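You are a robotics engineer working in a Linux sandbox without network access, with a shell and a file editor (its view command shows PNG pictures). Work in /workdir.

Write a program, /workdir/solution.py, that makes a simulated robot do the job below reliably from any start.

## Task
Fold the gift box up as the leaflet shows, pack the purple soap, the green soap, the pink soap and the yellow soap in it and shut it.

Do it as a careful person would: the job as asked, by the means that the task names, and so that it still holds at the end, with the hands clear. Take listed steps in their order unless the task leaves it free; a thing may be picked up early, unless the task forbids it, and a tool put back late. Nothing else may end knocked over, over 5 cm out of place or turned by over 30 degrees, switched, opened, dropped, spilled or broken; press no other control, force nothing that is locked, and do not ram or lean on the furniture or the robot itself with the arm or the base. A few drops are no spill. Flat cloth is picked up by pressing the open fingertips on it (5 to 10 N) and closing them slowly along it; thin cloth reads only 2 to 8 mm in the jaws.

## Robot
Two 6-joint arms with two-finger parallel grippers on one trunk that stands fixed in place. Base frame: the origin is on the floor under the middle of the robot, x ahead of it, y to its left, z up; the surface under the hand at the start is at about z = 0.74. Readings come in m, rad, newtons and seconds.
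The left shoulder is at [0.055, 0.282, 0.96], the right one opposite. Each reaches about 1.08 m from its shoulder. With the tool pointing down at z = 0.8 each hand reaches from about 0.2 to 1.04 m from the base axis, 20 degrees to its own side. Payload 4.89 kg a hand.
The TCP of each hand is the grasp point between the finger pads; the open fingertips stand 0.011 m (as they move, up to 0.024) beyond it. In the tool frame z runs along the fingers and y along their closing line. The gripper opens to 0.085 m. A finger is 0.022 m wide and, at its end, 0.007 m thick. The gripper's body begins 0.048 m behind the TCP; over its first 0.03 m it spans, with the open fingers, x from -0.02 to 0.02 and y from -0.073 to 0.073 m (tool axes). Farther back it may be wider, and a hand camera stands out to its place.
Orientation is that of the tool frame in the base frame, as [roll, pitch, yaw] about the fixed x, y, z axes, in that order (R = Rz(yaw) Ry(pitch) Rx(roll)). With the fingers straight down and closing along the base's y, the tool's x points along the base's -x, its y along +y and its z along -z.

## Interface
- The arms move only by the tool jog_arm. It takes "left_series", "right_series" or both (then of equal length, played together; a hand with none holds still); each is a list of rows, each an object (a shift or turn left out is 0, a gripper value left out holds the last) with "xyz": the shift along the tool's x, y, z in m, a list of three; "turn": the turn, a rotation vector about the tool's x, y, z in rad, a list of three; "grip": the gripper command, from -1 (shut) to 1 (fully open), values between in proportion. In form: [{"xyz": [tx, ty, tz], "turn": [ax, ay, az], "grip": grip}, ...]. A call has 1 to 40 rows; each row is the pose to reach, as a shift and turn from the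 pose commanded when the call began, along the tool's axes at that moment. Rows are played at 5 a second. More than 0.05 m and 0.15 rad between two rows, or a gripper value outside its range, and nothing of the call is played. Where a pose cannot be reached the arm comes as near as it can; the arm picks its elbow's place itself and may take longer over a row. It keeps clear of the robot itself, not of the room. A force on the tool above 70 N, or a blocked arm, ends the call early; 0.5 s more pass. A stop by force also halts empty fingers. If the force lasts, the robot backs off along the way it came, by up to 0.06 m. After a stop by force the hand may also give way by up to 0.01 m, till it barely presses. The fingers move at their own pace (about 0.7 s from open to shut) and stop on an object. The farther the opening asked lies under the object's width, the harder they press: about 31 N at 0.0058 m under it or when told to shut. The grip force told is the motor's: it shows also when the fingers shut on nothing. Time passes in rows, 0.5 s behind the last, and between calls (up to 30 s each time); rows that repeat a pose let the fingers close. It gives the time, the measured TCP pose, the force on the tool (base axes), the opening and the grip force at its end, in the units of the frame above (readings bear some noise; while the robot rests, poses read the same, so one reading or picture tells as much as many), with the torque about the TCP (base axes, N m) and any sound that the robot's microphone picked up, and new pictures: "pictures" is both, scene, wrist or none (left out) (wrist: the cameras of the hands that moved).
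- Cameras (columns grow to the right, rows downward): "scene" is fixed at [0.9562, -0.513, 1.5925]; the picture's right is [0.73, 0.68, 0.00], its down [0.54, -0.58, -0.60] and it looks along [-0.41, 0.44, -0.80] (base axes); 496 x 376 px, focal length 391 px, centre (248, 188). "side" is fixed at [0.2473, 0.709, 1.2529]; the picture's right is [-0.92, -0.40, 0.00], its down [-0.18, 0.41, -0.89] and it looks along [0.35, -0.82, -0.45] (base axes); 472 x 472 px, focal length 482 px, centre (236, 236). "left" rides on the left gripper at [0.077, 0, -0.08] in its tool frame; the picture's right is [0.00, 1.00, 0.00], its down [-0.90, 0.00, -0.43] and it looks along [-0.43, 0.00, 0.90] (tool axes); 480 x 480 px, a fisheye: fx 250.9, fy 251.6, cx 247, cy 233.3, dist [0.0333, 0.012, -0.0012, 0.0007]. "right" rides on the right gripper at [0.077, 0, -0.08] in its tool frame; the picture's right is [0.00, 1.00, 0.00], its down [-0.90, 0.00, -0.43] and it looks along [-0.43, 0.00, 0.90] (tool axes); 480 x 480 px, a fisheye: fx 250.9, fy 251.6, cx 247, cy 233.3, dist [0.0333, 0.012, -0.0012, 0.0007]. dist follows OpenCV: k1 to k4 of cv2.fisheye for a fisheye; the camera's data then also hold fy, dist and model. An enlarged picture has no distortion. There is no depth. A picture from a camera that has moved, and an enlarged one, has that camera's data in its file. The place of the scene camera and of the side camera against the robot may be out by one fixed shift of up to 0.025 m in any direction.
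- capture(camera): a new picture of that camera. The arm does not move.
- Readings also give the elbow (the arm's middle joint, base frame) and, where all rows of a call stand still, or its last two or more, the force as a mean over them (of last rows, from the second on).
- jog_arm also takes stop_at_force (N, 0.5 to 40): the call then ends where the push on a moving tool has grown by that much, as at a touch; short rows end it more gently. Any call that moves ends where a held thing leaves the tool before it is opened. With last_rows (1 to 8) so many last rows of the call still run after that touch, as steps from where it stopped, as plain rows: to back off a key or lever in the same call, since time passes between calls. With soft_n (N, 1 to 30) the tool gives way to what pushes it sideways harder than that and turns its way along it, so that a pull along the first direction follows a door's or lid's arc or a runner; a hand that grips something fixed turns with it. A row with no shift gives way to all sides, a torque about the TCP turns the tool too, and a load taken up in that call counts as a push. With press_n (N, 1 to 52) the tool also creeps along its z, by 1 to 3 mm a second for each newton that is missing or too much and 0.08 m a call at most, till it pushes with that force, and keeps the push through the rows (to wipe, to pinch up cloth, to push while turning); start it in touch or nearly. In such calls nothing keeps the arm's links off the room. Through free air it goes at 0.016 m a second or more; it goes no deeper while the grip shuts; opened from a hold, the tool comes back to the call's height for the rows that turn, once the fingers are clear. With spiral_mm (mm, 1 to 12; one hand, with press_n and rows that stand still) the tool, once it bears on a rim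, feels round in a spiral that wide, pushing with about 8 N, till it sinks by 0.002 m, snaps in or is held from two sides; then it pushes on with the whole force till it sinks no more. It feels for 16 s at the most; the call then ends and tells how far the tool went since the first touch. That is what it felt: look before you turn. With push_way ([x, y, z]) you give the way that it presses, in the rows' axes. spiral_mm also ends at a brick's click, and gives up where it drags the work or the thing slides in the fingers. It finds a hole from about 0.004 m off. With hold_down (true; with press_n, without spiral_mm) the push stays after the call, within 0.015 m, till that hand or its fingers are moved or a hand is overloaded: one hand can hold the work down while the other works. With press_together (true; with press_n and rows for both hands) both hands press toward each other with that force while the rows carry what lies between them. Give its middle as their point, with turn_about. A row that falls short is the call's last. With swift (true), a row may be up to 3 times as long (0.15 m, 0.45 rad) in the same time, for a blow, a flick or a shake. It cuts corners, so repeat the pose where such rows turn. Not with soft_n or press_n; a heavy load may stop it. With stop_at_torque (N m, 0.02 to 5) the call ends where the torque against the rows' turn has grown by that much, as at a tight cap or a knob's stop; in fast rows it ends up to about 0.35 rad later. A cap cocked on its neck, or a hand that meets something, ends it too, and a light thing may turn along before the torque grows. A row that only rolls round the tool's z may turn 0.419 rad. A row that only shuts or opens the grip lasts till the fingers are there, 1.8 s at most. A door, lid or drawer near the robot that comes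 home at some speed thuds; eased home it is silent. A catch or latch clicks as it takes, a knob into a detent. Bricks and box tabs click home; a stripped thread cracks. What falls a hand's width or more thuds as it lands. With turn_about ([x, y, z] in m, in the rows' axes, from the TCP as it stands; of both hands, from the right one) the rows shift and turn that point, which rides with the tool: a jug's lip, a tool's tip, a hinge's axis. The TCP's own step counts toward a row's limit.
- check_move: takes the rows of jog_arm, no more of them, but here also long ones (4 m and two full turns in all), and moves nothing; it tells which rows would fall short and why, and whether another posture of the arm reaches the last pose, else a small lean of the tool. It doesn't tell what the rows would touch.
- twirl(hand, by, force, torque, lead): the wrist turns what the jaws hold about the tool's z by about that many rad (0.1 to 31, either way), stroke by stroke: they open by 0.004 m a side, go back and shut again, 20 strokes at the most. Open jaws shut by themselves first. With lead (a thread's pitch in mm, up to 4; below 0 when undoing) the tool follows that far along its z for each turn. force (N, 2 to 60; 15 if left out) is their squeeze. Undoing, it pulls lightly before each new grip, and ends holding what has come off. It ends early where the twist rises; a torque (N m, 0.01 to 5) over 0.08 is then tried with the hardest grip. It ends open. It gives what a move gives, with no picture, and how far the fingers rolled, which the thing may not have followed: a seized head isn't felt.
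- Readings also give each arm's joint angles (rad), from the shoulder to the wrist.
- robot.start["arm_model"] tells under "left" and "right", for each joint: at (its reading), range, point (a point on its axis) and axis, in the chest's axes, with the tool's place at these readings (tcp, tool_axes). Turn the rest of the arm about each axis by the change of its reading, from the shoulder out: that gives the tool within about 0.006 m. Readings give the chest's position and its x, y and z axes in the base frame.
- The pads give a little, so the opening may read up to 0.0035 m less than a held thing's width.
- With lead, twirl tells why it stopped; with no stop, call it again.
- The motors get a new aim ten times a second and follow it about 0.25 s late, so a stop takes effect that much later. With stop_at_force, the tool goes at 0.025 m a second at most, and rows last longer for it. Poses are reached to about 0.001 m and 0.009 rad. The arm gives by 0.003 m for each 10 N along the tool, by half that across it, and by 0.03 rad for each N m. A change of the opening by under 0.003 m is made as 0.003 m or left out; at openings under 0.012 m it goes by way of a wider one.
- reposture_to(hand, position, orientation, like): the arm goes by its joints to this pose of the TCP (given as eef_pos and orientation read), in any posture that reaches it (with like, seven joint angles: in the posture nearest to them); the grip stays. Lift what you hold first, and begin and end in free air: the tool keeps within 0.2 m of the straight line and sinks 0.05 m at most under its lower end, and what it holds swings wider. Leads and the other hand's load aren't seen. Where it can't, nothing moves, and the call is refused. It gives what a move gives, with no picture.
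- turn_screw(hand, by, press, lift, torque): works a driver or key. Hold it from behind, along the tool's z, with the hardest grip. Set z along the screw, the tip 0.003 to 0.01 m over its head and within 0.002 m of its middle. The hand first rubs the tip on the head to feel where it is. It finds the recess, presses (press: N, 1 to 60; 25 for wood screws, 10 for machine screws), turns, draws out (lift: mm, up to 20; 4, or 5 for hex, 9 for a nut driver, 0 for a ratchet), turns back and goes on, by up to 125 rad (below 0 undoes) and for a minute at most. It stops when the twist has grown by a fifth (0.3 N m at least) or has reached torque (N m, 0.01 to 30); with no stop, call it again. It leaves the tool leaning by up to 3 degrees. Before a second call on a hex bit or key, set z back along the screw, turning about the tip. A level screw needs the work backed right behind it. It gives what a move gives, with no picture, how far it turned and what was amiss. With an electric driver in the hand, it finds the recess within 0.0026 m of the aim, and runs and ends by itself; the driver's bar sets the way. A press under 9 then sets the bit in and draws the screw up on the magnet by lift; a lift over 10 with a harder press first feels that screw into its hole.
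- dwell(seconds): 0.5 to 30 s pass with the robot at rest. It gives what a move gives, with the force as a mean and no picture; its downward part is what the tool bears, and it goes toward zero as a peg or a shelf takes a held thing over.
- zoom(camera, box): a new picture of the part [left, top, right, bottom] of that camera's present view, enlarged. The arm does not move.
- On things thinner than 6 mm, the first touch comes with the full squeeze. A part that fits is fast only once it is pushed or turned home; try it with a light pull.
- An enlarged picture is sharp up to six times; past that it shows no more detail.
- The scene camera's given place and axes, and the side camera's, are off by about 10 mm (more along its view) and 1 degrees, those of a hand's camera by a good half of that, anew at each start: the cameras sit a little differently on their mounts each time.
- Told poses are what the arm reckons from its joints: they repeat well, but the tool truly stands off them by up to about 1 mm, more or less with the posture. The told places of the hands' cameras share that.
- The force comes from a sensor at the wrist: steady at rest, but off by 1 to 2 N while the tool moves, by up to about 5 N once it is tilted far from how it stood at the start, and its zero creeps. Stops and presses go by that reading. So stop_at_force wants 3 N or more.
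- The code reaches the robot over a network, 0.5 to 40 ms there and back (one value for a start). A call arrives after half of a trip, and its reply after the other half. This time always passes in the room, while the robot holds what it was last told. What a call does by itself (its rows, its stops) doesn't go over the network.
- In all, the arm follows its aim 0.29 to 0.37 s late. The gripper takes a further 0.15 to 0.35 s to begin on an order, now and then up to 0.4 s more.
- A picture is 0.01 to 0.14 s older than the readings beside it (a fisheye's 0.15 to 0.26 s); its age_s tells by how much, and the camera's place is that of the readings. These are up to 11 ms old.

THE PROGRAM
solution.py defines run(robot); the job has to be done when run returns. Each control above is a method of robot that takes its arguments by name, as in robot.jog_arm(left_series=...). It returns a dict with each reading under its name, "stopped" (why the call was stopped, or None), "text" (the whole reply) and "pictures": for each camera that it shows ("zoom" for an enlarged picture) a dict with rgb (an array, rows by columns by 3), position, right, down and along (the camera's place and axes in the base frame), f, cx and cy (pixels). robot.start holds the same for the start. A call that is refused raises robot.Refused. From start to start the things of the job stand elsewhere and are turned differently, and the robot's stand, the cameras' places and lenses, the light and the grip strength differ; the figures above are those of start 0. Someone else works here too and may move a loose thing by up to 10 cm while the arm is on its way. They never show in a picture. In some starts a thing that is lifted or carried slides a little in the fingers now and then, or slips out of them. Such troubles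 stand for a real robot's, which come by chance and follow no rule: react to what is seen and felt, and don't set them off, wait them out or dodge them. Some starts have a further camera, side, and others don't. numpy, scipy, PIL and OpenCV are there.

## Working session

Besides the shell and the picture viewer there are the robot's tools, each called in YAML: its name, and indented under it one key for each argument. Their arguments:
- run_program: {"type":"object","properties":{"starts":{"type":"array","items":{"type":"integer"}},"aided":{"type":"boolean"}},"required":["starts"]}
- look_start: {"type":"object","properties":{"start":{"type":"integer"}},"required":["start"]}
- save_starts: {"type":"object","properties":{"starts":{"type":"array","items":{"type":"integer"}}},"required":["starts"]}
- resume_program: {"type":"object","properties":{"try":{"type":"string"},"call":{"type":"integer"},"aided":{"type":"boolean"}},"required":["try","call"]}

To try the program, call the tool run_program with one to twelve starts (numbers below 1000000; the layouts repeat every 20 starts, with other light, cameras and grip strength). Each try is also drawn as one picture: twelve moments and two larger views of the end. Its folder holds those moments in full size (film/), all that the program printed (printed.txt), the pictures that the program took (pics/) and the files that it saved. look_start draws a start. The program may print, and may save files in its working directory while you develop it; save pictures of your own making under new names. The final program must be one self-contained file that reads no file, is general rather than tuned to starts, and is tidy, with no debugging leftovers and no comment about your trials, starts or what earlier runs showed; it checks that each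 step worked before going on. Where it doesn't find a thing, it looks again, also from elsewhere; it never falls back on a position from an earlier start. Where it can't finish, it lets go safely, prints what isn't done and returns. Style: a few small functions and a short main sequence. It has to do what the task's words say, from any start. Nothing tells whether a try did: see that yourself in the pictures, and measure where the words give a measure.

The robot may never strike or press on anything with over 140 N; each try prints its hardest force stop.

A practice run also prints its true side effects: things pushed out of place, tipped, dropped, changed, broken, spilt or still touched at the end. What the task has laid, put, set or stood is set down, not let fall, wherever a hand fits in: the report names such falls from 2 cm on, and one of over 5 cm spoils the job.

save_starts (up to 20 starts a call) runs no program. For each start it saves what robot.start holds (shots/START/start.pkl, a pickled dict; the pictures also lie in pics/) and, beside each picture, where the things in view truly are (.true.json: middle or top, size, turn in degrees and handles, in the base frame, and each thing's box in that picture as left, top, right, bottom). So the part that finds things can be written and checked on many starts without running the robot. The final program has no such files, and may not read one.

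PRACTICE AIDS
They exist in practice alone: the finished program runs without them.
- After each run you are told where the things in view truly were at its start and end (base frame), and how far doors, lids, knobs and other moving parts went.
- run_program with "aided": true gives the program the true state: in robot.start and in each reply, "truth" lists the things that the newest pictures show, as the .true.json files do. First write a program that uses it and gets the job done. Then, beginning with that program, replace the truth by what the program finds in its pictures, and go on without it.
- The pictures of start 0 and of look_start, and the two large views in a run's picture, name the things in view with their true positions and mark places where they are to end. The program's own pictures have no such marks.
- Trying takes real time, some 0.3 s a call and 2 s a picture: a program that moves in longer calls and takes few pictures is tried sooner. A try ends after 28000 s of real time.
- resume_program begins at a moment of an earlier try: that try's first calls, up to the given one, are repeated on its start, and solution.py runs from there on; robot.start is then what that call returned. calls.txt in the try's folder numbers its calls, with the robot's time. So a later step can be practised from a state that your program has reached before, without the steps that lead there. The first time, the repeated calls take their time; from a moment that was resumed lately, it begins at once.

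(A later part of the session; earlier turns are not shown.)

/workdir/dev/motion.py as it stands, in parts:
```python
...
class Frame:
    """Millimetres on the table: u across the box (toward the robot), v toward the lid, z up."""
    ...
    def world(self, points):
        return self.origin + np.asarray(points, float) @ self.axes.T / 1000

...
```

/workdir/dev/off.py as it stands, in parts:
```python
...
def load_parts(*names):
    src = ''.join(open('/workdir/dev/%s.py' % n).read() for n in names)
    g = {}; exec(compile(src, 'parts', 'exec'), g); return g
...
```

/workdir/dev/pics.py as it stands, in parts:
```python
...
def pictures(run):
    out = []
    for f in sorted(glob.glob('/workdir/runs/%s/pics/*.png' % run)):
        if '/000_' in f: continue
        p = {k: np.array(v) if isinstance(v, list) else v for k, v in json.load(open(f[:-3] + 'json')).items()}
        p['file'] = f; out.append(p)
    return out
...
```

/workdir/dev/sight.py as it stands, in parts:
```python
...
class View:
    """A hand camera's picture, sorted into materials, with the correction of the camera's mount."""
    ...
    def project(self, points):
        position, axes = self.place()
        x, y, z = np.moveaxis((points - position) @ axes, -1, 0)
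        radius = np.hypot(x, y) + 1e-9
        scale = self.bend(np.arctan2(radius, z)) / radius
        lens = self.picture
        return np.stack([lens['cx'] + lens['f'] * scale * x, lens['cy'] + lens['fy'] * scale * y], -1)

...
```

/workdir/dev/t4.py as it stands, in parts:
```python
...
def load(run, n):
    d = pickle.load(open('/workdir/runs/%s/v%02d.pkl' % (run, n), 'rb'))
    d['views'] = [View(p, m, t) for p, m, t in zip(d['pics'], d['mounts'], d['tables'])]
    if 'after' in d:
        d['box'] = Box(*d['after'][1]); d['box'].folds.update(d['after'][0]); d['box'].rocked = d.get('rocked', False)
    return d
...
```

```bash
cd /workdir && sed -n 330,800p dev/job.py
```

```text
        return False
    st(arms, box, hand, 'over %.0f' % top)
    arms.wait(seconds)
    release = [at(*finger_at(angle, length)) for angle in np.linspace(top, 90, 5)]
    arms.go(hand, *release, at(45, length - 10), at(45, 95), step=15)
    return True


def fold_panel(arms, box, hand, name, length, along, least, top, seconds, reach):
    """Folds a flat panel until it rests at the least angle or more; card springs back by a third."""
    _, crease, out, _ = PANELS[name]
    hinge, side = vec(*crease, 0) + along, V if out[0] else U
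    for _ in range(7):
        angle = box.folds[name]
        if angle >= least:
            return
        if angle < 13:
            lift_edge(arms, box, hand, hinge, out, length, side)
        elif fold_over(arms, box, hand, hinge, out, length, side, max(18, angle - 10), top, seconds):
            top = min(top + 6, 170)
        inspect(arms, box, hand, name, reach=reach)
        box.folds[name] = min(box.folds[name], 32 if angle < 13 else top)
    raise Failed(f'the {name} panel does not stay up')


def fold_sides(arms, box, home):
    if all(box.folds[side] < 13 for side in SIDES):
        square_up(arms, box, home)
    pin(arms, box, box.front, 0, -15, 30, *SIDES)
    for side in SIDES:
        fold_panel(arms, box, box.back, side, 52, V * 25, 76, 145, 15, 130)


def pinch_side(arms, box, hand, s):
    """Takes a side wall from above, which keeps it upright and the box in place."""
    side = box.side(hand)
    def at(u, z):
        return box.pose(vec(u * s, 0, z) + side * 35, side, side * 30, 45)
    rise(arms, hand, 100)
    arms.go(hand, at(90, 110), at(90, 70))
    if not arms.go(hand, at(90, 25), at(86, 25), stop_at_force=10):
        arms.grip(hand, 0)
    st(arms, box, hand, 'pinch')
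    if not 0.8 < arms.gap(hand) < 5:
        inspect(arms, box, hand, ('side', s))
        raise Failed('the side wall was missed')


def fold_ear(arms, box, hand, s, t):
    """Sweeps an ear round its upright crease, well past square."""
    hinge = vec(86 * s, 77 * t, 14)
    def at(angle, z=0):
        along, normal = vec(-s * sind(angle), t * cosd(angle), 0), vec(s * cosd(angle), t * sind(angle), 0)
        half = max(11 * abs(normal[1]) + 6.3 * abs(normal[0]), 7 * abs(normal[1]) + 12.5 * abs(normal[0]))
        return box.pose(hinge + 38 * along + (half + 0.8) * normal + UP * z, V * t, opening=0)
    arms.go(hand, at(-35, 90), at(-35))
    arms.go(hand, *[at(angle) for angle in np.linspace(-20, 150, 16)], step=12)
    st(arms, box, hand, 'ear')
    arms.wait(5)
    arms.go(hand, *[at(angle) for angle in np.linspace(150, 60, 8)], at(60, 90), step=20)


def fold_ears(arms, box):
    for _, s, t in [ear for ear in EARS if box.folds[ear] < 68]:
        holder, worker = (box.front, box.back)[::t]
        stand_by(arms, box, worker, 160)
        pinch_side(arms, box, holder, s)
        inspect(arms, box, worker, ('side', s))
        fold_ear(arms, box, worker, s, t)
        arms.grip(holder, 40)
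        rise(arms, holder, 100)
        box.folds.update({('side', s): 85, ('ear', s, t): 88})
    stand_by(arms, box, box.back)
    inspect(arms, box, box.front, *SIDES, *EARS, reach=-60, height=110, lean=0)
    if any(box.folds[ear] < 68 for ear in EARS):
        raise Failed('an ear does not stay folded in')


def raise_front_wall(arms, box):
    """Takes the raised inner wall between the fingers and swings the front wall up with it."""
    hand = box.front
    def holding(wall, inner, depth, opening):
        top = vec(0, -79.5, 0.8) + 52.1 * ray(180 - wall) + 4.8 * ray(180 - (wall + inner) / 2)
        return box.pose(top + depth * ray(180 - inner), U, V * (inner - 90), opening)
    slope = box.folds['inner'] + 6
    arms.go(hand, holding(0, slope, 110, 45), holding(0, slope, 27, 45))
    arms.grip(hand, 0)
    st(arms, box, hand, 'pinch')
    arms.go(hand, *[holding(70 * k, slope + (115 - slope) * k, 27, 0) for k in np.linspace(0, 1, 10)], step=10)
    st(arms, box, hand, 'raised')
    arms.grip(hand, 45)
    arms.go(hand, holding(60, 105, 75, 45))
    box.folds['front'] = 32
    inspect(arms, box, hand, 'front', 'inner', reach=150, height=135)
    if box.folds['front'] < 18:
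        raise Failed('the front wall does not come up')


def roll_inner_wall(arms, box):
    """One finger sweeps the front wall upright and backs it while the other rolls the inner wall down inside."""
    def astride(v, z, tilt, opening):
        return open_at(box, vec(0, v, z) + ray(tilt) * opening / 2, U, -V * tilt, opening)
    arms.go(box.front, astride(-195, 120, 38, 40), astride(-195, 38, 38, 40))
    box.folds.update(front=52, top=35, inner=72)
    for stage in ((-100, 38, 38, 40), (-83.5, 35, 38, 40), (-83.5, 33, 27, 35),
                  (-83, 31, 14, 26), (-82, 29, 5, 17), (-82, 25, 0, 12)):
        if arms.insist(box.front, astride(*stage), step=8, stop_at_force=25):
            raise Failed('the inner wall does not roll in')


def click_tabs(arms, box):
    """Pinches the double wall while the other hand presses on its top; rocking the pinch lets the tabs slide down."""
    def pinch(lean, opening):
        return open_at(box, vec(35, -77, 25), U, U * lean, opening)
    def top(z):
        return box.pose(vec(-50, -77, z), V, -U * 5, 0)
    arms.insist(box.front, pinch(25, 12), step=8)
    rise(arms, box.back, 110)
    arms.go(box.back, top(110), top(68))
    for newtons in range(28, 40, 2):
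        arms.grip(box.front, 0)
        st(arms, box, box.front, 'pinch')
        if arms.gap(box.front) > 10 or not arms.go(box.back, top(48), step=3, stop_at_force=5):
            break
        arms.press(box.back, -UP, newtons, 8, hold_down=True)
        st(arms, box, box.back, 'press %d' % newtons)
        for lean, opening in ((36, 0), (20, 0), (25, 13)):
            arms.insist(box.front, pinch(lean, opening))
        arms.go(box.back, top(64))
        if arms.clicks:
            break
    stand_by(arms, box, box.back)
    arms.grip(box.front, 35)


def fold_front(arms, box):
    if not arms.clicks:
        pin(arms, box, box.back, 0, 25, 30, 'front', 'inner')
        if box.folds['front'] < 18:
            fold_panel(arms, box, box.front, 'inner', 49.7, -V * 2, 48, 120, 1, 130)
            raise_front_wall(arms, box)
        roll_inner_wall(arms, box)
        click_tabs(arms, box)
    if not arms.clicks:
        raise Failed('the tabs of the front wall do not click home')
    box.folds.update(dict.fromkeys(['front', 'top', 'inner', *SIDES, *EARS], 90))
    inspect(arms, box, box.front, 'front', reach=-20, height=130, lean=0)
    if box.folds['front'] < 80:
        arms.clicks = 0
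        box.folds.update(top=35, inner=72)
        raise Failed('the front wall does not stay up')
    box.folds['front'] = 90


def behind_lid(box, wall, lid, reach):
    """The hand leaning far back, its fingertips on the outside of the lid, this far from the lid's crease."""
    normal = ray(wall + lid - 90)
    point = vec(0, 79.5, 0.8) + 52.2 * ray(wall) + reach * ray(wall + lid)
    return box.pose(point + (0.8 + 11 * abs(normal @ ray(-45))) * normal, V, V * 45, 0)


def swing_up_lid(arms, box):
    """Slips the fingertips under the raised flap and pushes the lid and the back wall upright."""
    def low(v, z):
        return corner_at(box, vec(0, v, z), V, 40)
    arms.go(box.back, low(370, 190), low(370, 20))
    arms.go(box.back, low(365, 3), low(326, 3), behind_lid(box, 12, 0, 158),
            *[behind_lid(box, wall, 0, max(100, 150 - wall)) for wall in np.linspace(24, 90, 8)], step=15)
    st(arms, box, box.back, 'upright')


def raise_back_wall(arms, box):
    """Creases the back wall; the lid's weight brings it most of the way down again."""
    pin(arms, box, box.front, -35, -10, 28, 'flap', reach=290)
    fold_panel(arms, box, box.back, 'flap', 44, 0, 35, 74, 0.5, 290)
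    swing_up_lid(arms, box)
    arms.go(box.back, behind_lid(box, 90, 0, 20), step=20)
    arms.wait(3)
    arms.go(box.back, *[behind_lid(box, wall, 0, 110) for wall in np.linspace(90, 20, 6)],
            box.pose(vec(0, 370, 70), V, V * 40), step=25)
    stand_by(arms, box, box.back, 380)
    box.folds['back'] = 32
    inspect(arms, box, box.front, 'back', reach=60, height=150)
    if box.folds['back'] < 12:
        raise Failed('the back wall does not come up')


def fold_lid_panels(arms, box):
    """Folds the wings and the flap with the lid held on the table, then sets the box on its floor again."""
    box.rocked, box.folds['back'] = True, 26
    pin(arms, box, box.front, 0, 160, 20, 'back', 'flap', *WINGS, reach=290)
    for wing in WINGS:
        fold_panel(arms, box, box.back, wing, 44.5, V * 228, 87, 159, 10, 290)
    fold_panel(arms, box, box.back, 'flap', 44, 0, 49, 104, 0.5, 290)
    stand_by(arms, box, box.back, 380)
    hold_down(arms, box, box.front, 0, 30, 20)
    box.rocked = False
    inspect(arms, box, box.front, 'back', reach=60, height=150)


# Packing and shutting

def look_into_box(arms, box, hand, soaps):
    """Notes where the tops of the soaps in the box are; tells those that do not lie flat in a slot yet."""
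    side = box.side(hand)
    make_way(arms, box, box.other(hand))
    travel(arms, hand, box.origin[0], box.world(-side * 60), box.axes @ side, 215, 62)
    view, = arms.look(hand)
    locate(box, [view], ['back'])
    for colour in SOAPS:
        if (soap := fit_soap(view, colour)) and box.contains(soap[0]):
            soaps[colour] = soap[0] + UP * soap[2][2] / 1000
    box.holds = {colour: box.local(place) for colour, place in soaps.items() if box.contains(place)}
    log('holds', *[(c, *np.round(p).tolist()) for c, p in box.holds.items()], angles())
    return [colour for colour, place in soaps.items()
            if not any(np.all(np.abs(slot + UP * 20 - box.local(place)) < (10, 7, 1)) for slot in SLOTS)]


def put_in(arms, box, hand, place, height):
    """Looks where the box stands now and sets the held soap into the nearest free slot; tells where its top is, or None."""
    free = [slot for slot in SLOTS if all(np.any(np.abs(slot - other)[:2] > (50, 60)) for other in box.holds.values())]
    if not free:
        return None
    side, slot = box.side(hand), min(free, key=lambda slot: np.linalg.norm(slot - box.local(place)))
    travel(arms, hand, box.world(slot)[0], box.world(slot), box.axes @ side, height)
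    arms.go(hand, box.pose(slot + UP * 100, side))
    if not locate(box, arms.look(hand), ['back']):
        inspect(arms, box, hand, 'back', reach=35, height=100, lean=0)
    return box.world(slot + UP * 20) if set_down(arms, box, hand, slot, side, STANCES[0], highest=17) else None


def spare_spot(box, soaps):
    """A free spot on the table in front of the box."""
    spots = [vec(u, -185, 0) for u in (0, 90, -90)]
    return max(spots, key=lambda spot: min(85, *(np.linalg.norm(box.local(place) - spot) for place in soaps)))


def pack_soap(arms, box, hand, soaps, colour):
    """One try to pack a soap. One that is held awry or does not go in is laid in front of the box, to be taken anew."""
    side, place, height = box.side(hand), soaps[colour], 215 if hand == box.back else 115
    make_way(arms, box, box.other(hand))
    box.holds.pop(colour, None)
    with suppress(Slipped):
        travel(arms, hand, box.origin[0], place, HOMEWARD, height, 62)
        if held := pick(arms, box, hand, colour, place):
            stance, plain = held
            if plain and stance[0] > 30 and (packed := put_in(arms, box, hand, place, height)) is not None:
                return packed
            aside = spare_spot(box, soaps.values())
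            travel(arms, hand, box.origin[0], box.world(aside), box.axes @ side, max(height, stance[2] + 95))
            set_down(arms, box, hand, aside, side, stance)
    return None


def pack(arms, box, soaps):
    """Packs the soaps. Any that lie in the box out of their slots, as after a fall, are set right first if they can be."""
    tries, hand, colour = dict.fromkeys(SOAPS, 0), box.front, None
    while loose := [soap for soap in look_into_box(arms, box, hand, soaps) if soap not in box.holds or tries[soap] < 5]:
        colour = min(loose, key=lambda soap: (tries[soap] // 4, soap not in box.holds, soap != colour))
        if tries[colour] == 8:
            raise Failed(f'the {colour} soap is not in the box')
        tries[colour] += 1
        hand = box.back if box.local(soaps[colour])[1] > 100 else box.front
        packed = pack_soap(arms, box, hand, soaps, colour)
        soaps[colour] = find_again(arms, hand, colour, (90, 240) if tries[colour] < 4 else ()) if packed is None else packed


def pick_up_lid(arms, box):
    """Takes up a lid that lies pressed flat, without sliding on its flap, and creases the back wall anew."""
    def under_flap(wall, gap=0):
        point = vec(0, 79.5, 0.8) + 204.1 * ray(wall) + 22 * ray(wall + 52)
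        return corner_at(box, point + 22 * ray(-40) + V * gap, V, 40)
    arms.go(box.back, corner_at(box, vec(0, 370, 190), V, 40), under_flap(0, 55))
    arms.go(box.back, *[under_flap(wall) for wall in np.linspace(0, 100, 14)], step=15)
    st(arms, box, box.back, 'lid up')
    arms.wait(3)
    arms.go(box.back, *[under_flap(wall) for wall in np.linspace(100, 15, 9)], under_flap(15, 60), step=25)


def close_lid(arms, box):
    """The back hand swings the lid over and then backs the box, while the front hand tucks in the flap."""
    front, back = box.front, box.back
    def on_flap(lid, flap, reach=24):
        point = vec(0, 79.5, 53) + 151.9 * ray(90 + lid) + reach * ray(90 + lid + flap) + 0.8 * ray(lid + flap)
        return box.pose(point - 11 * ray(22), -V, -V * 22, 0)
    def backstop(v, z):
        return corner_at(box, vec(0, v + 19, z - 11), V, 30)
    arms.go(front, box.pose(vec(0, -170, 170), -V, -V * 22, 0))
    swing_up_lid(arms, box)
    arms.go(back, *[behind_lid(box, 90, lid, 100) for lid in np.linspace(0, 62, 6)], step=15)
    arms.go(front, on_flap(62, 0, 50), *[on_flap(62, flap) for flap in (20, 45, 72)], step=10)
    arms.go(back, box.pose(vec(0, 40, 150), V, V * 40, 0), backstop(115, 110), backstop(110, 42), step=25)
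    arms.go(back, backstop(80.5, 42), step=6)
    tuck = (63, 90), (64, 105), (68, 105), (72, 105), (75, 105), (78, 104)
    arms.go(front, *[on_flap(*stage) for stage in tuck], step=4)
    arms.shift(front, box.axes @ vec(0, -20, 3), box.axes @ vec(0, -20, 60), step=8)


def press_lid(arms, box):
    """Presses the lid down to the walls and holds it while the creases settle; false if something is in its way."""
    def at(z):
        return box.pose(vec(0, -55, z), -V, -V * 10, 0)
    arms.go(box.front, at(115))
    arms.go(box.front, at(56.5), stop_at_force=10)
    st(arms, box, box.front, 'top')
    down = box.local(arms.tip(box.front))[2] < 61
    arms.wait(10)
    arms.shift(box.front, UP * 100, step=10)
    arms.shift(box.back, box.axes @ vec(0, 25, 0), box.axes @ vec(0, 25, 100), step=10)
    return down


def shut(arms, box):
    for least in (17, 9):
        make_way(arms, box, box.back)
        inspect(arms, box, box.front, 'back', 'lid', reach=60, height=150)
        if box.folds['back'] > least:
            break
        stand_by(arms, box, box.front)
        pick_up_lid(arms, box)
    else:
        raise Failed('the lid does not come up')
    if box.folds['lid'] < 84:
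        close_lid(arms, box)
    box.folds.update(back=88, lid=90, flap=88)
    if not press_lid(arms, box):
        raise Failed('the lid does not go down all the way')
    stand_by(arms, box, box.front, 280)
    arms.wait(5)
    inspect(arms, box, box.back, 'lid')
    if box.folds['lid'] < 84:
        box.folds.update(lid=60, flap=55)
        raise Failed('the lid does not stay shut')


# The job

def let_go(arms):
    """Puts down a soap that is still held, frees any card and lifts both hands clear."""
    for hand in HANDS:
        with suppress(Failed, arms.robot.Refused):
            if arms.gap(hand) > 17 and arms.now[hand + '_grasp_force'] > 10:
                arms.shift(hand, UP * 1000 * (TABLE - arms.tip(hand)[2]), stop_at_force=4)
        with suppress(Failed, arms.robot.Refused):
            arms.grip(hand, max(35, arms.gap(hand) + 12))
            rise(arms, hand, 230)


def persevere(arms, step, *things):
    """Does a step; after a mishap the hands let go and it is taken up again from what is then seen."""
    for tries_left in (3, 2, 1, 0):
        try:
            return step(arms, *things)
        except (Failed, arms.robot.Refused) as trouble:
            log('TROUBLE', trouble); shot(arms, 'trouble', 'scene', 'left', 'right')
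            let_go(arms)
            if not tries_left:
                raise Failed(f'{step.__name__.replace("_", " ")}: {trouble}')
```

```bash
cd /workdir && for f in final.sh mk.sh lg.sh pk.sh pics.py t22.py t23.py t24.py t11.py off.py debug.py; do echo "=== $f"; cat dev/$f; done; ls runs | tail -30
```

```text
=== final.sh
#!/bin/bash
# builds the final program without the logging
cd /workdir/dev
cat head.py motion.py sight.py job.py main.py | grep -v "^ *st(arms\|^ *log(\|^ *STAT\|^ *shot(" > ../solution.py
python3 -m py_compile ../solution.py; wc -l ../solution.py; grep -n "STAT\|log(\| st(\|shot(" ../solution.py
=== mk.sh
#!/bin/bash
# mk.sh [RUN STEP [LASTSTEP]]: build the dev program, optionally for resuming
cd /workdir/dev
python3 - "$@" <<'P'
import sys, pickle
a = sys.argv[1:]
if a:
    b = open('/workdir/runs/%s/%s.pkl' % (a[0], a[1]), 'rb').read(); print('resume', a[0], 'call', pickle.loads(b)[-1])
    open('res.py', 'w').write('\nRESUME = %r\n' % ((a[1], b, a[2] if len(a) > 2 else None),))
else: open('res.py', 'w').write('\nRESUME = None\n')
P
./build.sh motion.py sight.py job.py debug.py res.py m2.py
=== lg.sh
#!/bin/bash
# lg.sh RUN "STARTS" [FROMSTEP [TOSTEP]]: logs of a batch from a step on
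cd /workdir
for s in $2; do d=runs/$1_start$s; echo "== $d"; grep '!!\|BAD\|NONE' <(sed "/===== ${3:-clear}/,\$d" $d/log.txt) | cut -c1-150; sed -n "/===== ${3:-clear}/,/===== ${4:-zzz}/p" $d/log.txt | grep -v " hold \| edge " | sed -E 's/  */ /g; s/gap //; s/\[ /[/g; s/ [LR][BF]E=(8[5-9]|9[0-2])\??//g; s/ [LR]S=(8[3-9]|90)\??//g; s/FW=(89|90)\?? IW=(89|90)\??//; s/ WT=(89|90|91)\??//' | cut -c1-170; done
=== pk.sh
#!/bin/bash
# pk.sh RUN STARTS: short logs from packing on
for s in $2; do echo "== $s"; sed -n "/===== ${3:-pack}/,\$p" /workdir/runs/$1_start$s/log.txt | grep -v "shot dropped\|thud" | sed -E 's/  */ /g; s/ [LR][BF]E=(8[5-9]|9[0-2])\??//g; s/ [LR]S=(8[3-9]|90)\??//g; s/ FW=(89|90)\??//; s/ IW=9[0-2]\??//; s/ WT=[0-9]+\??//; s/ [LR]LW=9.\??//g; s/ flap=5.\??//; s/^#([0-9]+) [0-9]+/\1/; s/\[ /[/g; s/ F \[[^]]*\]//; s/ n[0-9]+ m[0-9.]+ x[0-9]+ \([^)]*\)//; s/ \([-0-9 ]+\) top/ top/; s/ tip//; s/([0-9])\.[0-9]? /\1 /g; s/([0-9])\.[0-9]?\]/\1]/g; s/; the commanded.*//' | cut -c1-110; done
=== pics.py
import glob, json, cv2, numpy as np
def pictures(run):
    out = []
    for f in sorted(glob.glob('/workdir/runs/%s/pics/*.png' % run)):
        if '/000_' in f: continue
        p = {k: np.array(v) if isinstance(v, list) else v for k, v in json.load(open(f[:-3] + 'json')).items()}
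        p['file'] = f; out.append(p)
    return out
def loaded(p): return dict(p, rgb=cv2.imread(p['file'])[..., ::-1].copy())
=== t22.py
# votes of true and false soap spots, by opening size
import sys, glob, pickle, numpy as np, cv2
from multiprocessing import Pool
from off import load_parts
g = load_parts('motion', 'sight'); globals().update(g)
np.set_printoptions(suppress=True, precision=3, linewidth=200)
S = 'purple', 'green', 'pink', 'yellow'
def votes(views, colour, k):
    out = 0
    for view in views:
        rays = view.place()[0] - MAP; st = rays[..., 2] / np.linalg.norm(rays, axis=2)
        m = cv2.morphologyEx(view.masks[colour], cv2.MORPH_OPEN, np.ones((k, k)))
        out = out + cv2.GaussianBlur(sample(m, view.project(MAP + UP * 0.018)) * st ** 3, (0, 0), 7)
    return out
def survey(f):
    d = pickle.load(open(f, 'rb')); views = []
    for i, p in enumerate(d['pics'][:6]): views.append(View(p, np.zeros(6), views[i % 2].table if i > 1 else None))
    res = []
    for k in (1, 3, 5):
        r = []
        for c in S:
            v = votes(views, c, k); p = peak(v)
            r.append((v.max(), v[np.linalg.norm(MAP - p, axis=2) > 0.1].max()))
        res.append(r)
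    return res
def single(f):
    d = pickle.load(open(f, 'rb'))
    if 'colour' not in d or not d['truth']: return None
    view = View(d['pics'][0], d['mounts'][0], d['tables'][0])
    res = []
    V1 = {c: votes([view], c, 5) for c in S}
    for k in (1, 3, 5):
        r = []
        for c in S:
            v = votes([view], c, k); i = v.argmax(); p = peak(v)
            near = min(np.hypot(*(p[:2] - t['centre'][:2])) for t in d['truth']) < 0.035
            own = near and max(S, key=lambda o: V1[o].ravel()[i]) == c
            r.append((v.max(), own, near))
        res.append(r)
    return f[14:-4], res
if __name__ == '__main__':
    with Pool(2) as p:
        A = np.array(p.map(survey, sorted(sum([glob.glob('/workdir/runs/%s_start*/v00.pkl' % r) for r in ('039', '040', '045', '049', '050')], []))))
        for i, k in enumerate((1, 3, 5)): print('survey k', k, 'min true', A[:, i, :, 0].min(0), 'max false', A[:, i, :, 1].max(0))
        fs = sorted(sum([glob.glob('/workdir/runs/%s_start*/v*.pkl' % r) for r in ('049', '050')], []))[::3]
        R = [r for r in p.map(single, fs) if r]
    B = np.array([r[1] for r in R], float); print(len(R))
    for i, k in enumerate((1, 3, 5)):
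        for j, c in enumerate(S):
            v, own, near = B[:, i, j].T
            o = np.argsort(-v * (own == 0))[:3]
            print('k', k, c, 'false', ' '.join('%s:%.3f%s' % (R[n][0], v[n], 'n' * int(near[n])) for n in o), ' true pct', np.percentile(v[own > 0], [5, 25, 50]))
=== t23.py
from t22 import *
if __name__ == '__main__':
    fs = sorted(sum([glob.glob('/workdir/runs/%s_start*/v00.pkl' % r) for r in ('039', '040', '045', '049', '050')], []))
    with Pool(2) as p: A = np.array(p.map(survey, fs))
    for i, k in enumerate((1, 3, 5)):
        for j, c in enumerate(S):
            q = A[:, i, j, 1] / A[:, i, j, 0]; print(k, c, *['%s:%.2f(%.2f)' % (fs[n][14:-8], q[n], A[n, i, j, 0]) for n in np.argsort(-q)[:4]])
=== t24.py
from t22 import *
from pics import *
P = [loaded(p) for p in pictures('053_start317')[:6]]; views = []
for i, p in enumerate(P): views.append(View(p, np.zeros(6), views[i % 2].table if i > 1 else None))
for c in S: v = votes(views, c, 1); print(c, round(float(v.max()), 3), peak(v))
for v in views[1::2]:
    rgb = cv2.GaussianBlur(v.picture['rgb'].astype(np.float32), (0, 0), 0.7); hue = np.log((rgb[..., ::2] + 8) / (rgb[..., 1:2] + 8)) - v.table
    soap = Frame(0.651, -0.331, -36); m = np.zeros((480, 480), np.uint8)
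    cv2.fillPoly(m, [np.int32(v.project(soap.world([(-21, -31, 20), (21, -31, 20), (21, 31, 20), (-21, 31, 20)])))], 1)
    h = hue[m > 0]; o = h[:, 0] > np.percentile(h[:, 0], 60)
    print('table', v.table, 'pink', np.median(h[o], 0), np.median(rgb[m > 0][o], 0), {k: round(float(x[m > 0].mean()), 2) for k, x in v.masks.items() if x[m > 0].mean() > 0.02})
=== t11.py
from t4 import *
COL = {'table': (0, 160, 0), 'card': (0, 120, 255), 'white': (255, 255, 255), 'purple': (200, 0, 120), 'green': (0, 255, 160), 'pink': (200, 150, 255), 'yellow': (0, 255, 255)}
ims = []
for a in sys.argv[1:]:
    run, n = a.split(':'); d = load(run, int(n)); v = d['views'][0]
    im = overlay(v, d['box'], scale=1) if 'box' in d else v.picture['rgb'][..., ::-1].copy()
    m = np.zeros_like(im)
    for k, c in COL.items(): m[v.masks[k] > 0] = c
    m[(v.masks['backdrop'] > 0) & (v.masks['table'] == 0)] = (200, 160, 0)
    ims.append(np.vstack([im[40:380], m[40:380]]))
cv2.imwrite('t.png', np.hstack(ims))
=== off.py
import pickle, sys, time
def load_parts(*names):
    src = ''.join(open('/workdir/dev/%s.py' % n).read() for n in names)
    g = {}; exec(compile(src, 'parts', 'exec'), g); return g
import numpy as np
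REF = {'gift box': (0,0), 'gift box lid': (0, 207.65), 'gift box lid flap': (0, 305.5), 'gift box inner wall': (0, -162.4), 'gift box wall top': (0, -134), 'gift box front wall': (0, -105.55), 'gift box back wall': (0, 105.6)}
PIV = {'gift box lid': 131.7, 'gift box lid flap': 283.6, 'gift box inner wall': -136.4, 'gift box wall top': -131.6, 'gift box front wall': -79.5, 'gift box back wall': 79.5}
def true_pose(truths):
    T = {t['name']: t for t in truths}
    P = [(0, T['gift box']['centre'][:2])] + [(v, T[k]['pivot'][:2]) for k, v in PIV.items() if k in T] + [(REF[k][1], T[k]['centre'][:2]) for k in ('gift box lid', 'gift box lid flap', 'gift box wall top', 'gift box front wall', 'gift box back wall') if k in T]
    v = np.array([p[0] for p in P]) / 1000; X = np.array([p[1] for p in P])
    d = ((v - v.mean()) @ (X - X.mean(0))); d /= np.linalg.norm(d)
    o = X.mean(0) - v.mean() * d
    return o[0], o[1], np.degrees(np.arctan2(d[1], d[0]))
STARTS = (0, 1, 2, 4, 6, 7, 13, 15, 16, 18)
def data(s): return pickle.load(open('/workdir/runs/031_start%d/data.pkl' % s, 'rb'))
=== debug.py


import json, pickle
LOG = open('log.txt', 'w', buffering=1)
np.set_printoptions(suppress=True, linewidth=200, precision=1)
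TRUTH, SOAPT = {}, []
STATE = {'n': 0, 'calls': 0, 't': 0}
def log(*a): print('#%d %.0f' % (STATE['calls'], STATE['t']), *a, file=LOG)
_call = Arms.call
def call(self, name, **a):
    rd = _call(self, name, **a); STATE['calls'] += 1; STATE['t'] = self.now['t']
    for t in rd.get('truth', []) or []:
        TRUTH[t['name']] = dict(t, t=STATE['t'])
    if rd.get('truth'): SOAPT[:] = [t for t in rd['truth'] if t['name'] == 'soap']
    for l in rd['text'].split('\n'):
        if any(w in l for w in ('heard', 'short', 'crack')): log('      !! %s' % l[:200])
    if rd['stopped'] and 'as much as was asked' not in rd['stopped']: log('      !! %s' % rd['stopped'][:160])
    for h in HANDS:
        if np.linalg.norm(self.force(h)) > 36: log('      !! force', h, self.force(h))
    return rd
Arms.call = call
def angles():
    ab = lambda k: ''.join(w[0] for w in k[9:].split()).upper() if k not in ('gift box lid flap', 'gift box lid') else k[9:].split()[-1]
    return ' '.join('%s=%g%s' % (ab(k), round(v['now']), '' if v['t'] > STATE['t'] - 2.5 else '?') for k, v in sorted(TRUTH.items()) if 'now' in v and abs(v['now']) > 1.5)
def st(arms, box, h, tag=''):
    log(' ', tag, h[0], 'tip', box.local(arms.tip(h)), 'F', arms.force(h) @ box.axes, 'gap %.1f' % arms.gap(h))
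def pose_error(box):
    if 'gift box' not in TRUTH: return ''
    b = TRUTH['gift box']; c = vec(*b['centre']); heading = b['yaw'] + 90
    far = [TRUTH[k]['pivot'] for k in ('gift box lid flap',) if k in TRUTH and TRUTH[k]['t'] == b['t']]
    if far and np.hypot(*(far[0] - c)[:2]) > 0.2: heading = np.degrees(np.arctan2(*(far[0] - c)[1::-1]))
    return 'err %s %.1f%s' % (-box.local(c)[:2], (box.heading - heading + 180) % 360 - 180, ' tilt %s' % b['tilt'] if b['tilt'] else '')
_locate = locate
def locate(box, views, free=(), mounts=()):
    before = dict(box.folds), (*box.origin[:2], box.heading)
    ok = _locate(box, views, free, mounts)
    n = STATE['n']; STATE['n'] += 1
    log('v%02d' % n, 'ok' if ok else 'BAD', 'n%d m%.2f x%d' % STAT['fit'], '(%.0f %.0f %.1f)' % (*box.origin[:2] * 1000, box.heading), pose_error(box),
        ' '.join('%s=%.0f' % (str(k).replace("'", '').replace(' ', ''), box.folds[k]) for k in free), '|', angles(), *mounts)
    pickle.dump(dict(pics=[v.picture for v in views], mounts=[v.mount.copy() for v in views], tables=[v.table for v in views], before=before, free=free,
                     after=(dict(box.folds), (*box.origin[:2], box.heading)), truth=dict(TRUTH), rocked=box.rocked), open('v%02d.pkl' % n, 'wb'))
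    return ok
_fit_soap = fit_soap
def fit_soap(view, colour):
    soap = _fit_soap(view, colour)
    n = STATE['n']; STATE['n'] += 1
    pickle.dump(dict(pics=[view.picture], mounts=[view.mount.copy()], tables=[view.table], colour=colour, truth=list(SOAPT)), open('v%02d.pkl' % n, 'wb'))
    if soap is None:
        log('v%02d' % n, colour, 'NONE r%.1f' % STAT.get('soap', 0)); return soap
    t = min(SOAPT, key=lambda t: np.hypot(*(soap[0][:2] - t['centre'][:2]))) if SOAPT else None
    log('v%02d' % n, colour, '(%.0f %.0f) top%d r%.1f' % (*soap[0][:2] * 1000, soap[2][2], STAT['soap']),
        '' if t is None else 'err %s %.0f z%.0f tilt %d' % ((soap[0][:2] - t['centre'][:2]) * 1000, (np.degrees(np.arctan2(soap[1][1], soap[1][0])) - t['yaw'] + 90) % 180 - 90, t['centre'][2] * 1000 - 740, t['tilt']))
    return soap
def shot(arms, tag, *cams):
    for c in cams:
        cv2.imwrite('s%03d_%s.png' % (STATE['calls'], c), arms.call('capture', camera=c)['pictures'][c]['rgb'][..., ::-1])
    log('shot', tag, angles(), 'tilt', TRUTH.get('gift box', {}).get('tilt'))
050_start171
050_start173
050_start176
050_start179
051_start164
051_start173
052_start300
052_start301
052_start302
052_start303
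052_start304
052_start305
052_start306
052_start307
052_start308
052_start309
052_start310
052_start311
053_start312
053_start313
053_start314
053_start315
053_start316
053_start317
053_start318
053_start319
053_start4026
053_start4033
053_start4035
053_start4036
```

```bash
cd /workdir && ls runs/053_start317 runs/053_start317/pics | head -80; cat runs/053_start317/printed.txt; ls runs/053_start312; cat runs/053_start312/printed.txt; sed -n 1,5p runs/053_start312/calls.txt; wc -l runs/053_start312/calls.txt; ls runs/053_start312/pics | wc -l; ls runs/053_start312/film
```

```text
runs/053_start317:
calls.txt
film
film.png
pics
printed.txt
solution.py

runs/053_start317/pics:
000_left.json
000_left.png
000_right.json
000_right.png
000_scene.json
000_scene.png
000_side.json
000_side.png
005_left.json
005_left.png
006_right.json
006_right.png
009_left.json
009_left.png
010_right.json
010_right.png
014_left.json
014_left.png
015_right.json
015_right.png
025_left.json
025_left.png
026_right.json
026_right.png
030_left.json
030_left.png
031_right.json
031_right.png
034_left.json
034_left.png
035_right.json
035_right.png
045_left.json
045_left.png
046_right.json
046_right.png
050_left.json
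050_left.png
051_right.json
051_right.png
055_left.json
055_left.png
056_right.json
056_right.png
066_left.json
066_left.png
067_right.json
067_right.png
071_left.json
071_left.png
072_right.json
072_right.png
075_left.json
075_left.png
076_right.json
076_right.png
The box is not folded, packed or shut (find things: the four soaps are not all in sight).
calls.txt
film
film.png
pics
printed.txt
solution.py
The box is folded, packed and shut.
1 1.1 s jog_arm
2 4.2 s jog_arm
3 5.2 s dwell
4 5.2 s capture
5 5.3 s capture
449 runs/053_start312/calls.txt
130
00_0s.png
01_39s.png
02_61s.png
03_96s.png
04_141s.png
05_212s.png
06_265s.png
07_365s.png
08_455s.png
09_626s.png
10_731s.png
11_851s.png
```

```bash
cd /workdir/dev && python3 - <<'E'
import cv2, numpy as np
from pics import *
P = pictures('053_start317')
print(len(P))
ims = [cv2.imread(p['file']) for p in P[:6]]
cv2.imwrite('t.png', np.vstack([np.hstack(ims[0::2]), np.hstack(ims[1::2])]))
E
```

```text
24
```

View /workdir/dev/t.png

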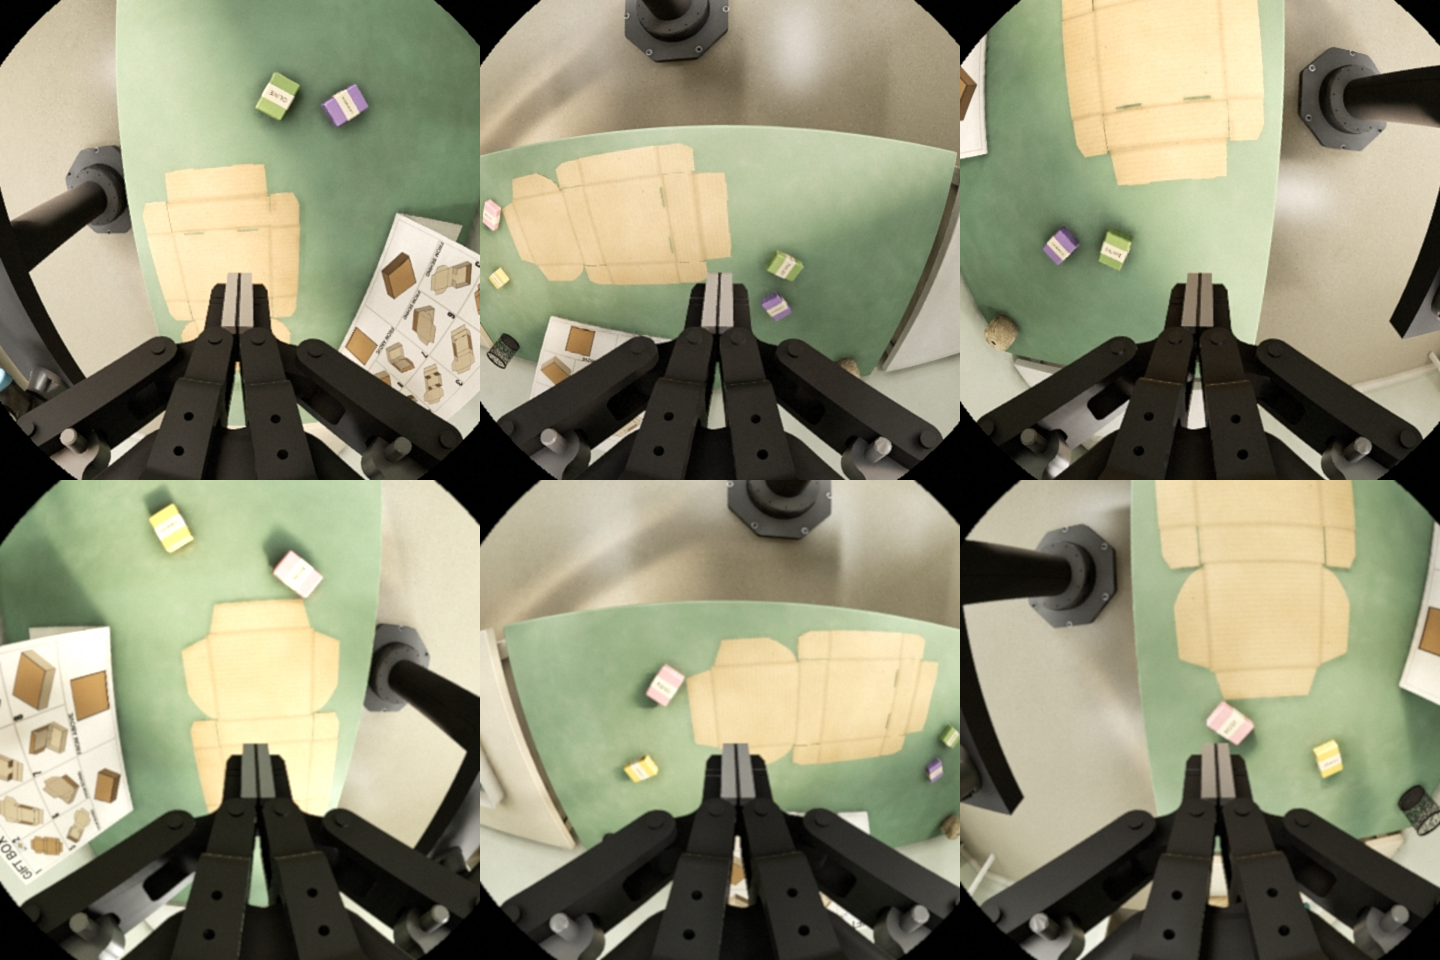

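```bash
cd /workdir/dev && nproc && ls ../shots | tr '\n' ' ' && ls ../shots/200 ../shots/200/pics && python3 -c "
import json;d=json.load(open('/workdir/shots/200/pics/000_left.true.json'));
print(type(d)); 
for t in (d if isinstance(d,list) else d.get('things', d)): print(t)
" | cut -c1-250; cat t16.py | head -50
```

```text
2
0 1 10 11 12 13 14 15 16 17 18 19 2 200 201 202 203 204 205 206 207 208 209 210 211 212 213 214 215 216 217 218 219 220 221 222 223 224 225 226 227 228 229 230 231 232 233 234 235 236 237 238 239 240 241 242 243 244 245 246 247 248 249 250 251 252 253 254 255 256 257 258 259 3 4 5 6 7 8 9 ../shots/200:
pics
start.pkl

../shots/200/pics:
000_left.json
000_left.png
000_left.true.json
000_right.json
000_right.png
000_right.true.json
000_scene.json
000_scene.png
000_scene.true.json
000_side.json
000_side.png
000_side.true.json
<class 'dict'>
{'name': 'gift box', 'centre': [0.705, 0.029, 0.741], 'size': [0.172, 0.159, 0.002], 'yaw': 169.0, 'tilt': 0, 'foot_top_z': [0.74, 0.742], 'box': [112, 218, 191, 305]}
{'name': 'soap', 'centre': [0.741, 0.244, 0.751], 'size': [0.062, 0.042, 0.02], 'yaw': -89.0, 'tilt': 2, 'foot_top_z': [0.74, 0.762], 'box': [238, 274, 271, 296]}
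{'name': 'gift box inside', 'top': [0.705, 0.028, 0.742], 'size': [0.146, 0.126], 'yaw': 169.0}
{'name': 'soap', 'centre': [0.641, 0.303, 0.75], 'size': [0.062, 0.042, 0.02], 'yaw': 74.0, 'tilt': 0, 'foot_top_z': [0.74, 0.76], 'box': [268, 224, 307, 256]}
{'name': 'soap', 'centre': [0.685, -0.409, 0.75], 'size': [0.062, 0.042, 0.02], 'yaw': -104.0, 'tilt': 0, 'foot_top_z': [0.74, 0.76], 'box': [-8, 241, 14, 263]}
{'name': 'soap', 'centre': [0.524, -0.423, 0.75], 'size': [0.062, 0.042, 0.02], 'yaw': 95.0, 'tilt': 0, 'foot_top_z': [0.74, 0.76], 'box': [-32, 180, -7, 204]}
{'name': 'gift box lid flap', 'centre': [0.647, -0.271, 0.741], 'handles': [[0.644, -0.285, 0.741]], 'moves': 'turns', 'axis': [-0.98, 0.19, 0.0], 'pivot': [0.651, -0.249, 0.741], 'now': 0.0, 'shut_open': [90.0, 0.0], 'box': [23, 207, 46, 268]}
{'name': 'gift box lid', 'centre': [0.666, -0.175, 0.741], 'moves': 'turns', 'axis': [-0.98, 0.19, 0.0], 'pivot': [0.68, -0.1, 0.741], 'now': 0.0, 'shut_open': [90.0, 0.0], 'box': [35, 202, 97, 283]}
{'name': 'gift box right lid wing', 'centre': [0.564, -0.159, 0.741], 'handles': [[0.545, -0.168, 0.741]], 'moves': 'turns', 'axis': [0.19, 0.98, 0.0], 'pivot': [0.585, -0.159, 0.741], 'now': 0.0, 'shut_open': [90.0, 0.0], 'box': [36, 183, 90, 218]}
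{'name': 'gift box left lid wing', 'centre': [0.766, -0.198, 0.741], 'handles': [[0.78, -0.213, 0.741]], 'moves': 'turns', 'axis': [-0.19, -0.98, 0.0], 'pivot': [0.747, -0.191, 0.741], 'now': 0.0, 'shut_open': [90.0, 0.0], 'box': [48, 270, 96, 295]}
{'name': 'gift box back wall', 'centre': [0.685, -0.074, 0.741], 'moves': 'turns', 'axis': [-0.98, 0.19, 0.0], 'pivot': [0.69, -0.049, 0.741], 'now': 0.0, 'shut_open': [90.0, 0.0], 'box': [90, 215, 116, 290]}
{'name': 'gift box right back ear', 'centre': [0.575, -0.053, 0.741], 'handles': [[0.576, -0.074, 0.741]], 'moves': 'turns', 'axis': [-0.98, 0.19, 0.0], 'pivot': [0.58, -0.025, 0.741], 'now': 0.0, 'shut_open': [90.0, 0.0], 'box': [87, 191, 114, 220]}
{'name': 'gift box right front ear', 'centre': [0.615, 0.155, 0.741], 'handles': [[0.624, 0.177, 0.741]], 'moves': 'turns', 'axis': [0.98, -0.19, 0.0], 'pivot': [0.609, 0.126, 0.741], 'now': -0.0, 'shut_open': [90.0, 0.0], 'box': [189, 209, 224, 240]
{'name': 'gift box left back ear', 'centre': [0.795, -0.095, 0.741], 'handles': [[0.78, -0.114, 0.741]], 'moves': 'turns', 'axis': [-0.98, 0.19, 0.0], 'pivot': [0.801, -0.068, 0.741], 'now': 0.0, 'shut_open': [90.0, 0.0], 'box': [96, 285, 119, 306]}
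{'name': 'gift box right side', 'centre': [0.595, 0.051, 0.741], 'moves': 'turns', 'axis': [0.19, 0.98, 0.0], 'pivot': [0.621, 0.046, 0.741], 'now': 0.0, 'shut_open': [90.0, 0.0], 'box': [112, 191, 193, 235]}
{'name': 'leaflet', 'centre': [0.969, -0.136, 0.873], 'size': [0.42, 0.193, 0.265], 'yaw': -87.0, 'tilt': 0, 'foot_top_z': [0.74, 1.005], 'box': [8, 301, 201, 462]}
import sys, glob, pickle, json, numpy as np, cv2
from off import load_parts, true_pose
np.set_printoptions(suppress=True, precision=2, linewidth=200)
G = {k: load_parts('motion', k) for k in ('sight_049', 'sight')}
rows = {k: [] for k in G}; names = []
for d in sorted(glob.glob('/workdir/shots/*')):
    s = pickle.load(open(d + '/start.pkl', 'rb'))
    T = []
    for c in ('scene', 'left', 'right', 'side'):
        try: j = json.load(open(d + '/pics/000_%s.true.json' % c)); T += j if isinstance(j, list) else j.get('things', j.get('truth'))
        except FileNotFoundError: pass
    pose = true_pose(T)
    for hand in ('left', 'right'):
        for k, g in G.items():
            v = g['View'](s['pictures'][hand], np.zeros(6)); box = g['Box'](*pose)
            sh = g['painted']([v.project(l) for l in box.outlines()], (480, 480))
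            ok = v.picture['rgb'].max(2) > 60; ok[270:] = False
            soaps = {}
            for t in T:
                if t['name'] == 'soap':
                    m = np.zeros((480, 480), np.uint8); cv2.circle(m, np.int32(v.project(np.array(t['centre']))).tolist(), 30, 1, -1); ok &= m == 0
            a = (cv2.erode(sh, np.ones((13, 13))) > 0) & ok
            b = (cv2.dilate(sh, np.ones((41, 41))) > cv2.dilate(sh, np.ones((15, 15)))) & ok
            if a.sum() < 500: break
            rows[k].append((v.masks['card'][a].mean(), v.masks['backdrop'][a].mean(), v.masks['card'][b].mean(), v.masks['backdrop'][b].mean()))
        else: names.append(d.split('/')[-1] + hand[0])
for k in G:
    A = np.array(rows[k]); print(k, len(A))
    for i, sg, n in ((0, 1, 'card as card'), (1, -1, 'card as backdrop'), (2, -1, 'ring as card'), (3, 1, 'ring as backdrop')):
        o = np.argsort(sg * A[:, i])[:6]; print('  ', n, ' '.join('%s:%.2f' % (names[j], A[j, i]) for j in o))
```

```bash
cd /workdir/dev && cat > t25.py <<'E'
# colours of the soaps' wrappers and labels, all starts' first pictures
import glob, pickle, json, numpy as np, cv2
from off import load_parts
g = load_parts('motion', 'sight'); globals().update(g)
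np.set_printoptions(suppress=True, precision=2, linewidth=200)
rows = []
for d in sorted(glob.glob('/workdir/shots/*'), key=lambda d: int(d.split('/')[-1])):
    s = pickle.load(open(d + '/start.pkl', 'rb'))
    for hand in ('left', 'right'):
        j = json.load(open(d + '/pics/000_%s.true.json' % hand)); T = j if isinstance(j, list) else j.get('things', j.get('truth'))
        v = View(s['pictures'][hand], np.zeros(6))
        rgb = cv2.GaussianBlur(v.picture['rgb'].astype(np.float32), (0, 0), 0.7); hue = np.log((rgb[..., ::2] + 8) / (rgb[..., 1:2] + 8)) - v.table
        for t in T:
            if t['name'] != 'soap': continue
            f = Frame(*t['centre'][:2], t['yaw']); px = v.project(f.world([(-21, -31, 20), (21, -31, 20), (21, 31, 20), (-21, 31, 20)]))
            m = np.zeros((480, 480), np.uint8); cv2.fillPoly(m, [np.int32(px)], 1)
            if m.sum() < 450 or (rgb.max(2)[m > 0] < 45).mean() > 0.05: continue
            h = hue[m > 0]; c = rgb[m > 0]
            far = np.linalg.norm(h - (0.15, 0.05), axis=1); o = far > np.percentile(far, 70)
            rows.append((d.split('/')[-1] + hand[0], v.table, np.median(h[o], 0), np.median(c[o], 0), {k: float(x[m > 0].mean()) for k, x in v.masks.items()}))
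pickle.dump(rows, open('t25.pkl', 'wb'))
pink = [r for r in rows if r[2][0] > 0.18 and 0.05 < r[2][1] < 0.36]
for r in sorted(pink, key=lambda r: r[2][0])[:22]: print(r[0], r[1], r[2], r[3].round(), 'pink %.2f white %.2f' % (r[4]['pink'], r[4]['white']))
print(len(pink))
E
python3 t25.py; python3 t24.py
```

```text
246l [-0.06 -0.24] [0.2  0.35] [231. 199. 220.] pink 0.00 white 0.11
203l [-0.1  -0.18] [0.24 0.32] [236. 206. 238.] pink 0.00 white 0.14
249l [-0.21 -0.16] [0.28 0.34] [154. 136. 180.] pink 0.00 white 0.28
212r [-0.12 -0.25] [0.31 0.23] [217. 181. 176.] pink 0.30 white 0.53
206r [-0.16 -0.15] [0.32 0.17] [225. 190. 194.] pink 0.24 white 0.49
211r [-0.1  -0.24] [0.32 0.23] [226. 181. 180.] pink 0.34 white 0.40
17r [-0.05 -0.31] [0.32 0.26] [200. 151. 142.] pink 0.43 white 0.35
226r [-0.17 -0.18] [0.33 0.2 ] [237. 201. 205.] pink 0.49 white 0.45
8r [-0.13 -0.25] [0.33 0.22] [229. 185. 180.] pink 0.51 white 0.47
234r [-0.13 -0.23] [0.33 0.23] [191. 155. 155.] pink 0.48 white 0.44
215r [-0.08 -0.27] [0.34 0.22] [210. 160. 152.] pink 0.46 white 0.39
19r [-0.16 -0.16] [0.34 0.2 ] [245. 205. 214.] pink 0.41 white 0.39
1r [-0.11 -0.23] [0.34 0.23] [244. 193. 194.] pink 0.32 white 0.37
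203r [-0.16 -0.18] [0.34 0.2 ] [211. 174. 178.] pink 0.40 white 0.44
257r [-0.15 -0.2 ] [0.35 0.22] [226. 186. 190.] pink 0.46 white 0.43
205r [-0.14 -0.24] [0.35 0.22] [214. 173. 170.] pink 0.50 white 0.37
231r [-0.15 -0.23] [0.35 0.23] [195. 158. 158.] pink 0.50 white 0.41
246r [-0.1  -0.23] [0.35 0.22] [229. 178. 178.] pink 0.46 white 0.41
223r [-0.13 -0.26] [0.35 0.24] [245. 194. 191.] pink 0.49 white 0.45
14r [-0.17 -0.21] [0.35 0.21] [227. 187. 185.] pink 0.52 white 0.43
247r [-0.16 -0.24] [0.35 0.21] [233. 192. 187.] pink 0.39 white 0.45
7r [-0.1  -0.27] [0.35 0.24] [202. 155. 151.] pink 0.44 white 0.46
78
purple 0.486 [0.856 0.322 0.74 ]
green 0.563 [0.76  0.326 0.74 ]
pink 0.007 [ 0.632 -0.298  0.74 ]
yellow 0.11 [ 0.832 -0.41   0.74 ]
table [-0.1   -0.249] pink [0.132 0.209] [253.973 245.83  236.62 ] {'table': 0.11, 'glare': 0.75, 'white': 0.1, 'card': 0.03, 'backdrop': 0.86}
table [-0.11  -0.247] pink [0.253 0.207] [253.418 218.171 209.633] {'table': 0.07, 'glare': 0.31, 'white': 0.61, 'backdrop': 0.37}
table [-0.104 -0.259] pink [0.258 0.219] [248.158 211.363 202.525] {'glare': 0.23, 'white': 0.71, 'backdrop': 0.22}
```

save_starts:
  starts: [317]

```text
shots/317: start.pkl, pics/000_scene.true.json, pics/000_right.true.json, pics/000_left.true.json, pics/000_side.true.json
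```

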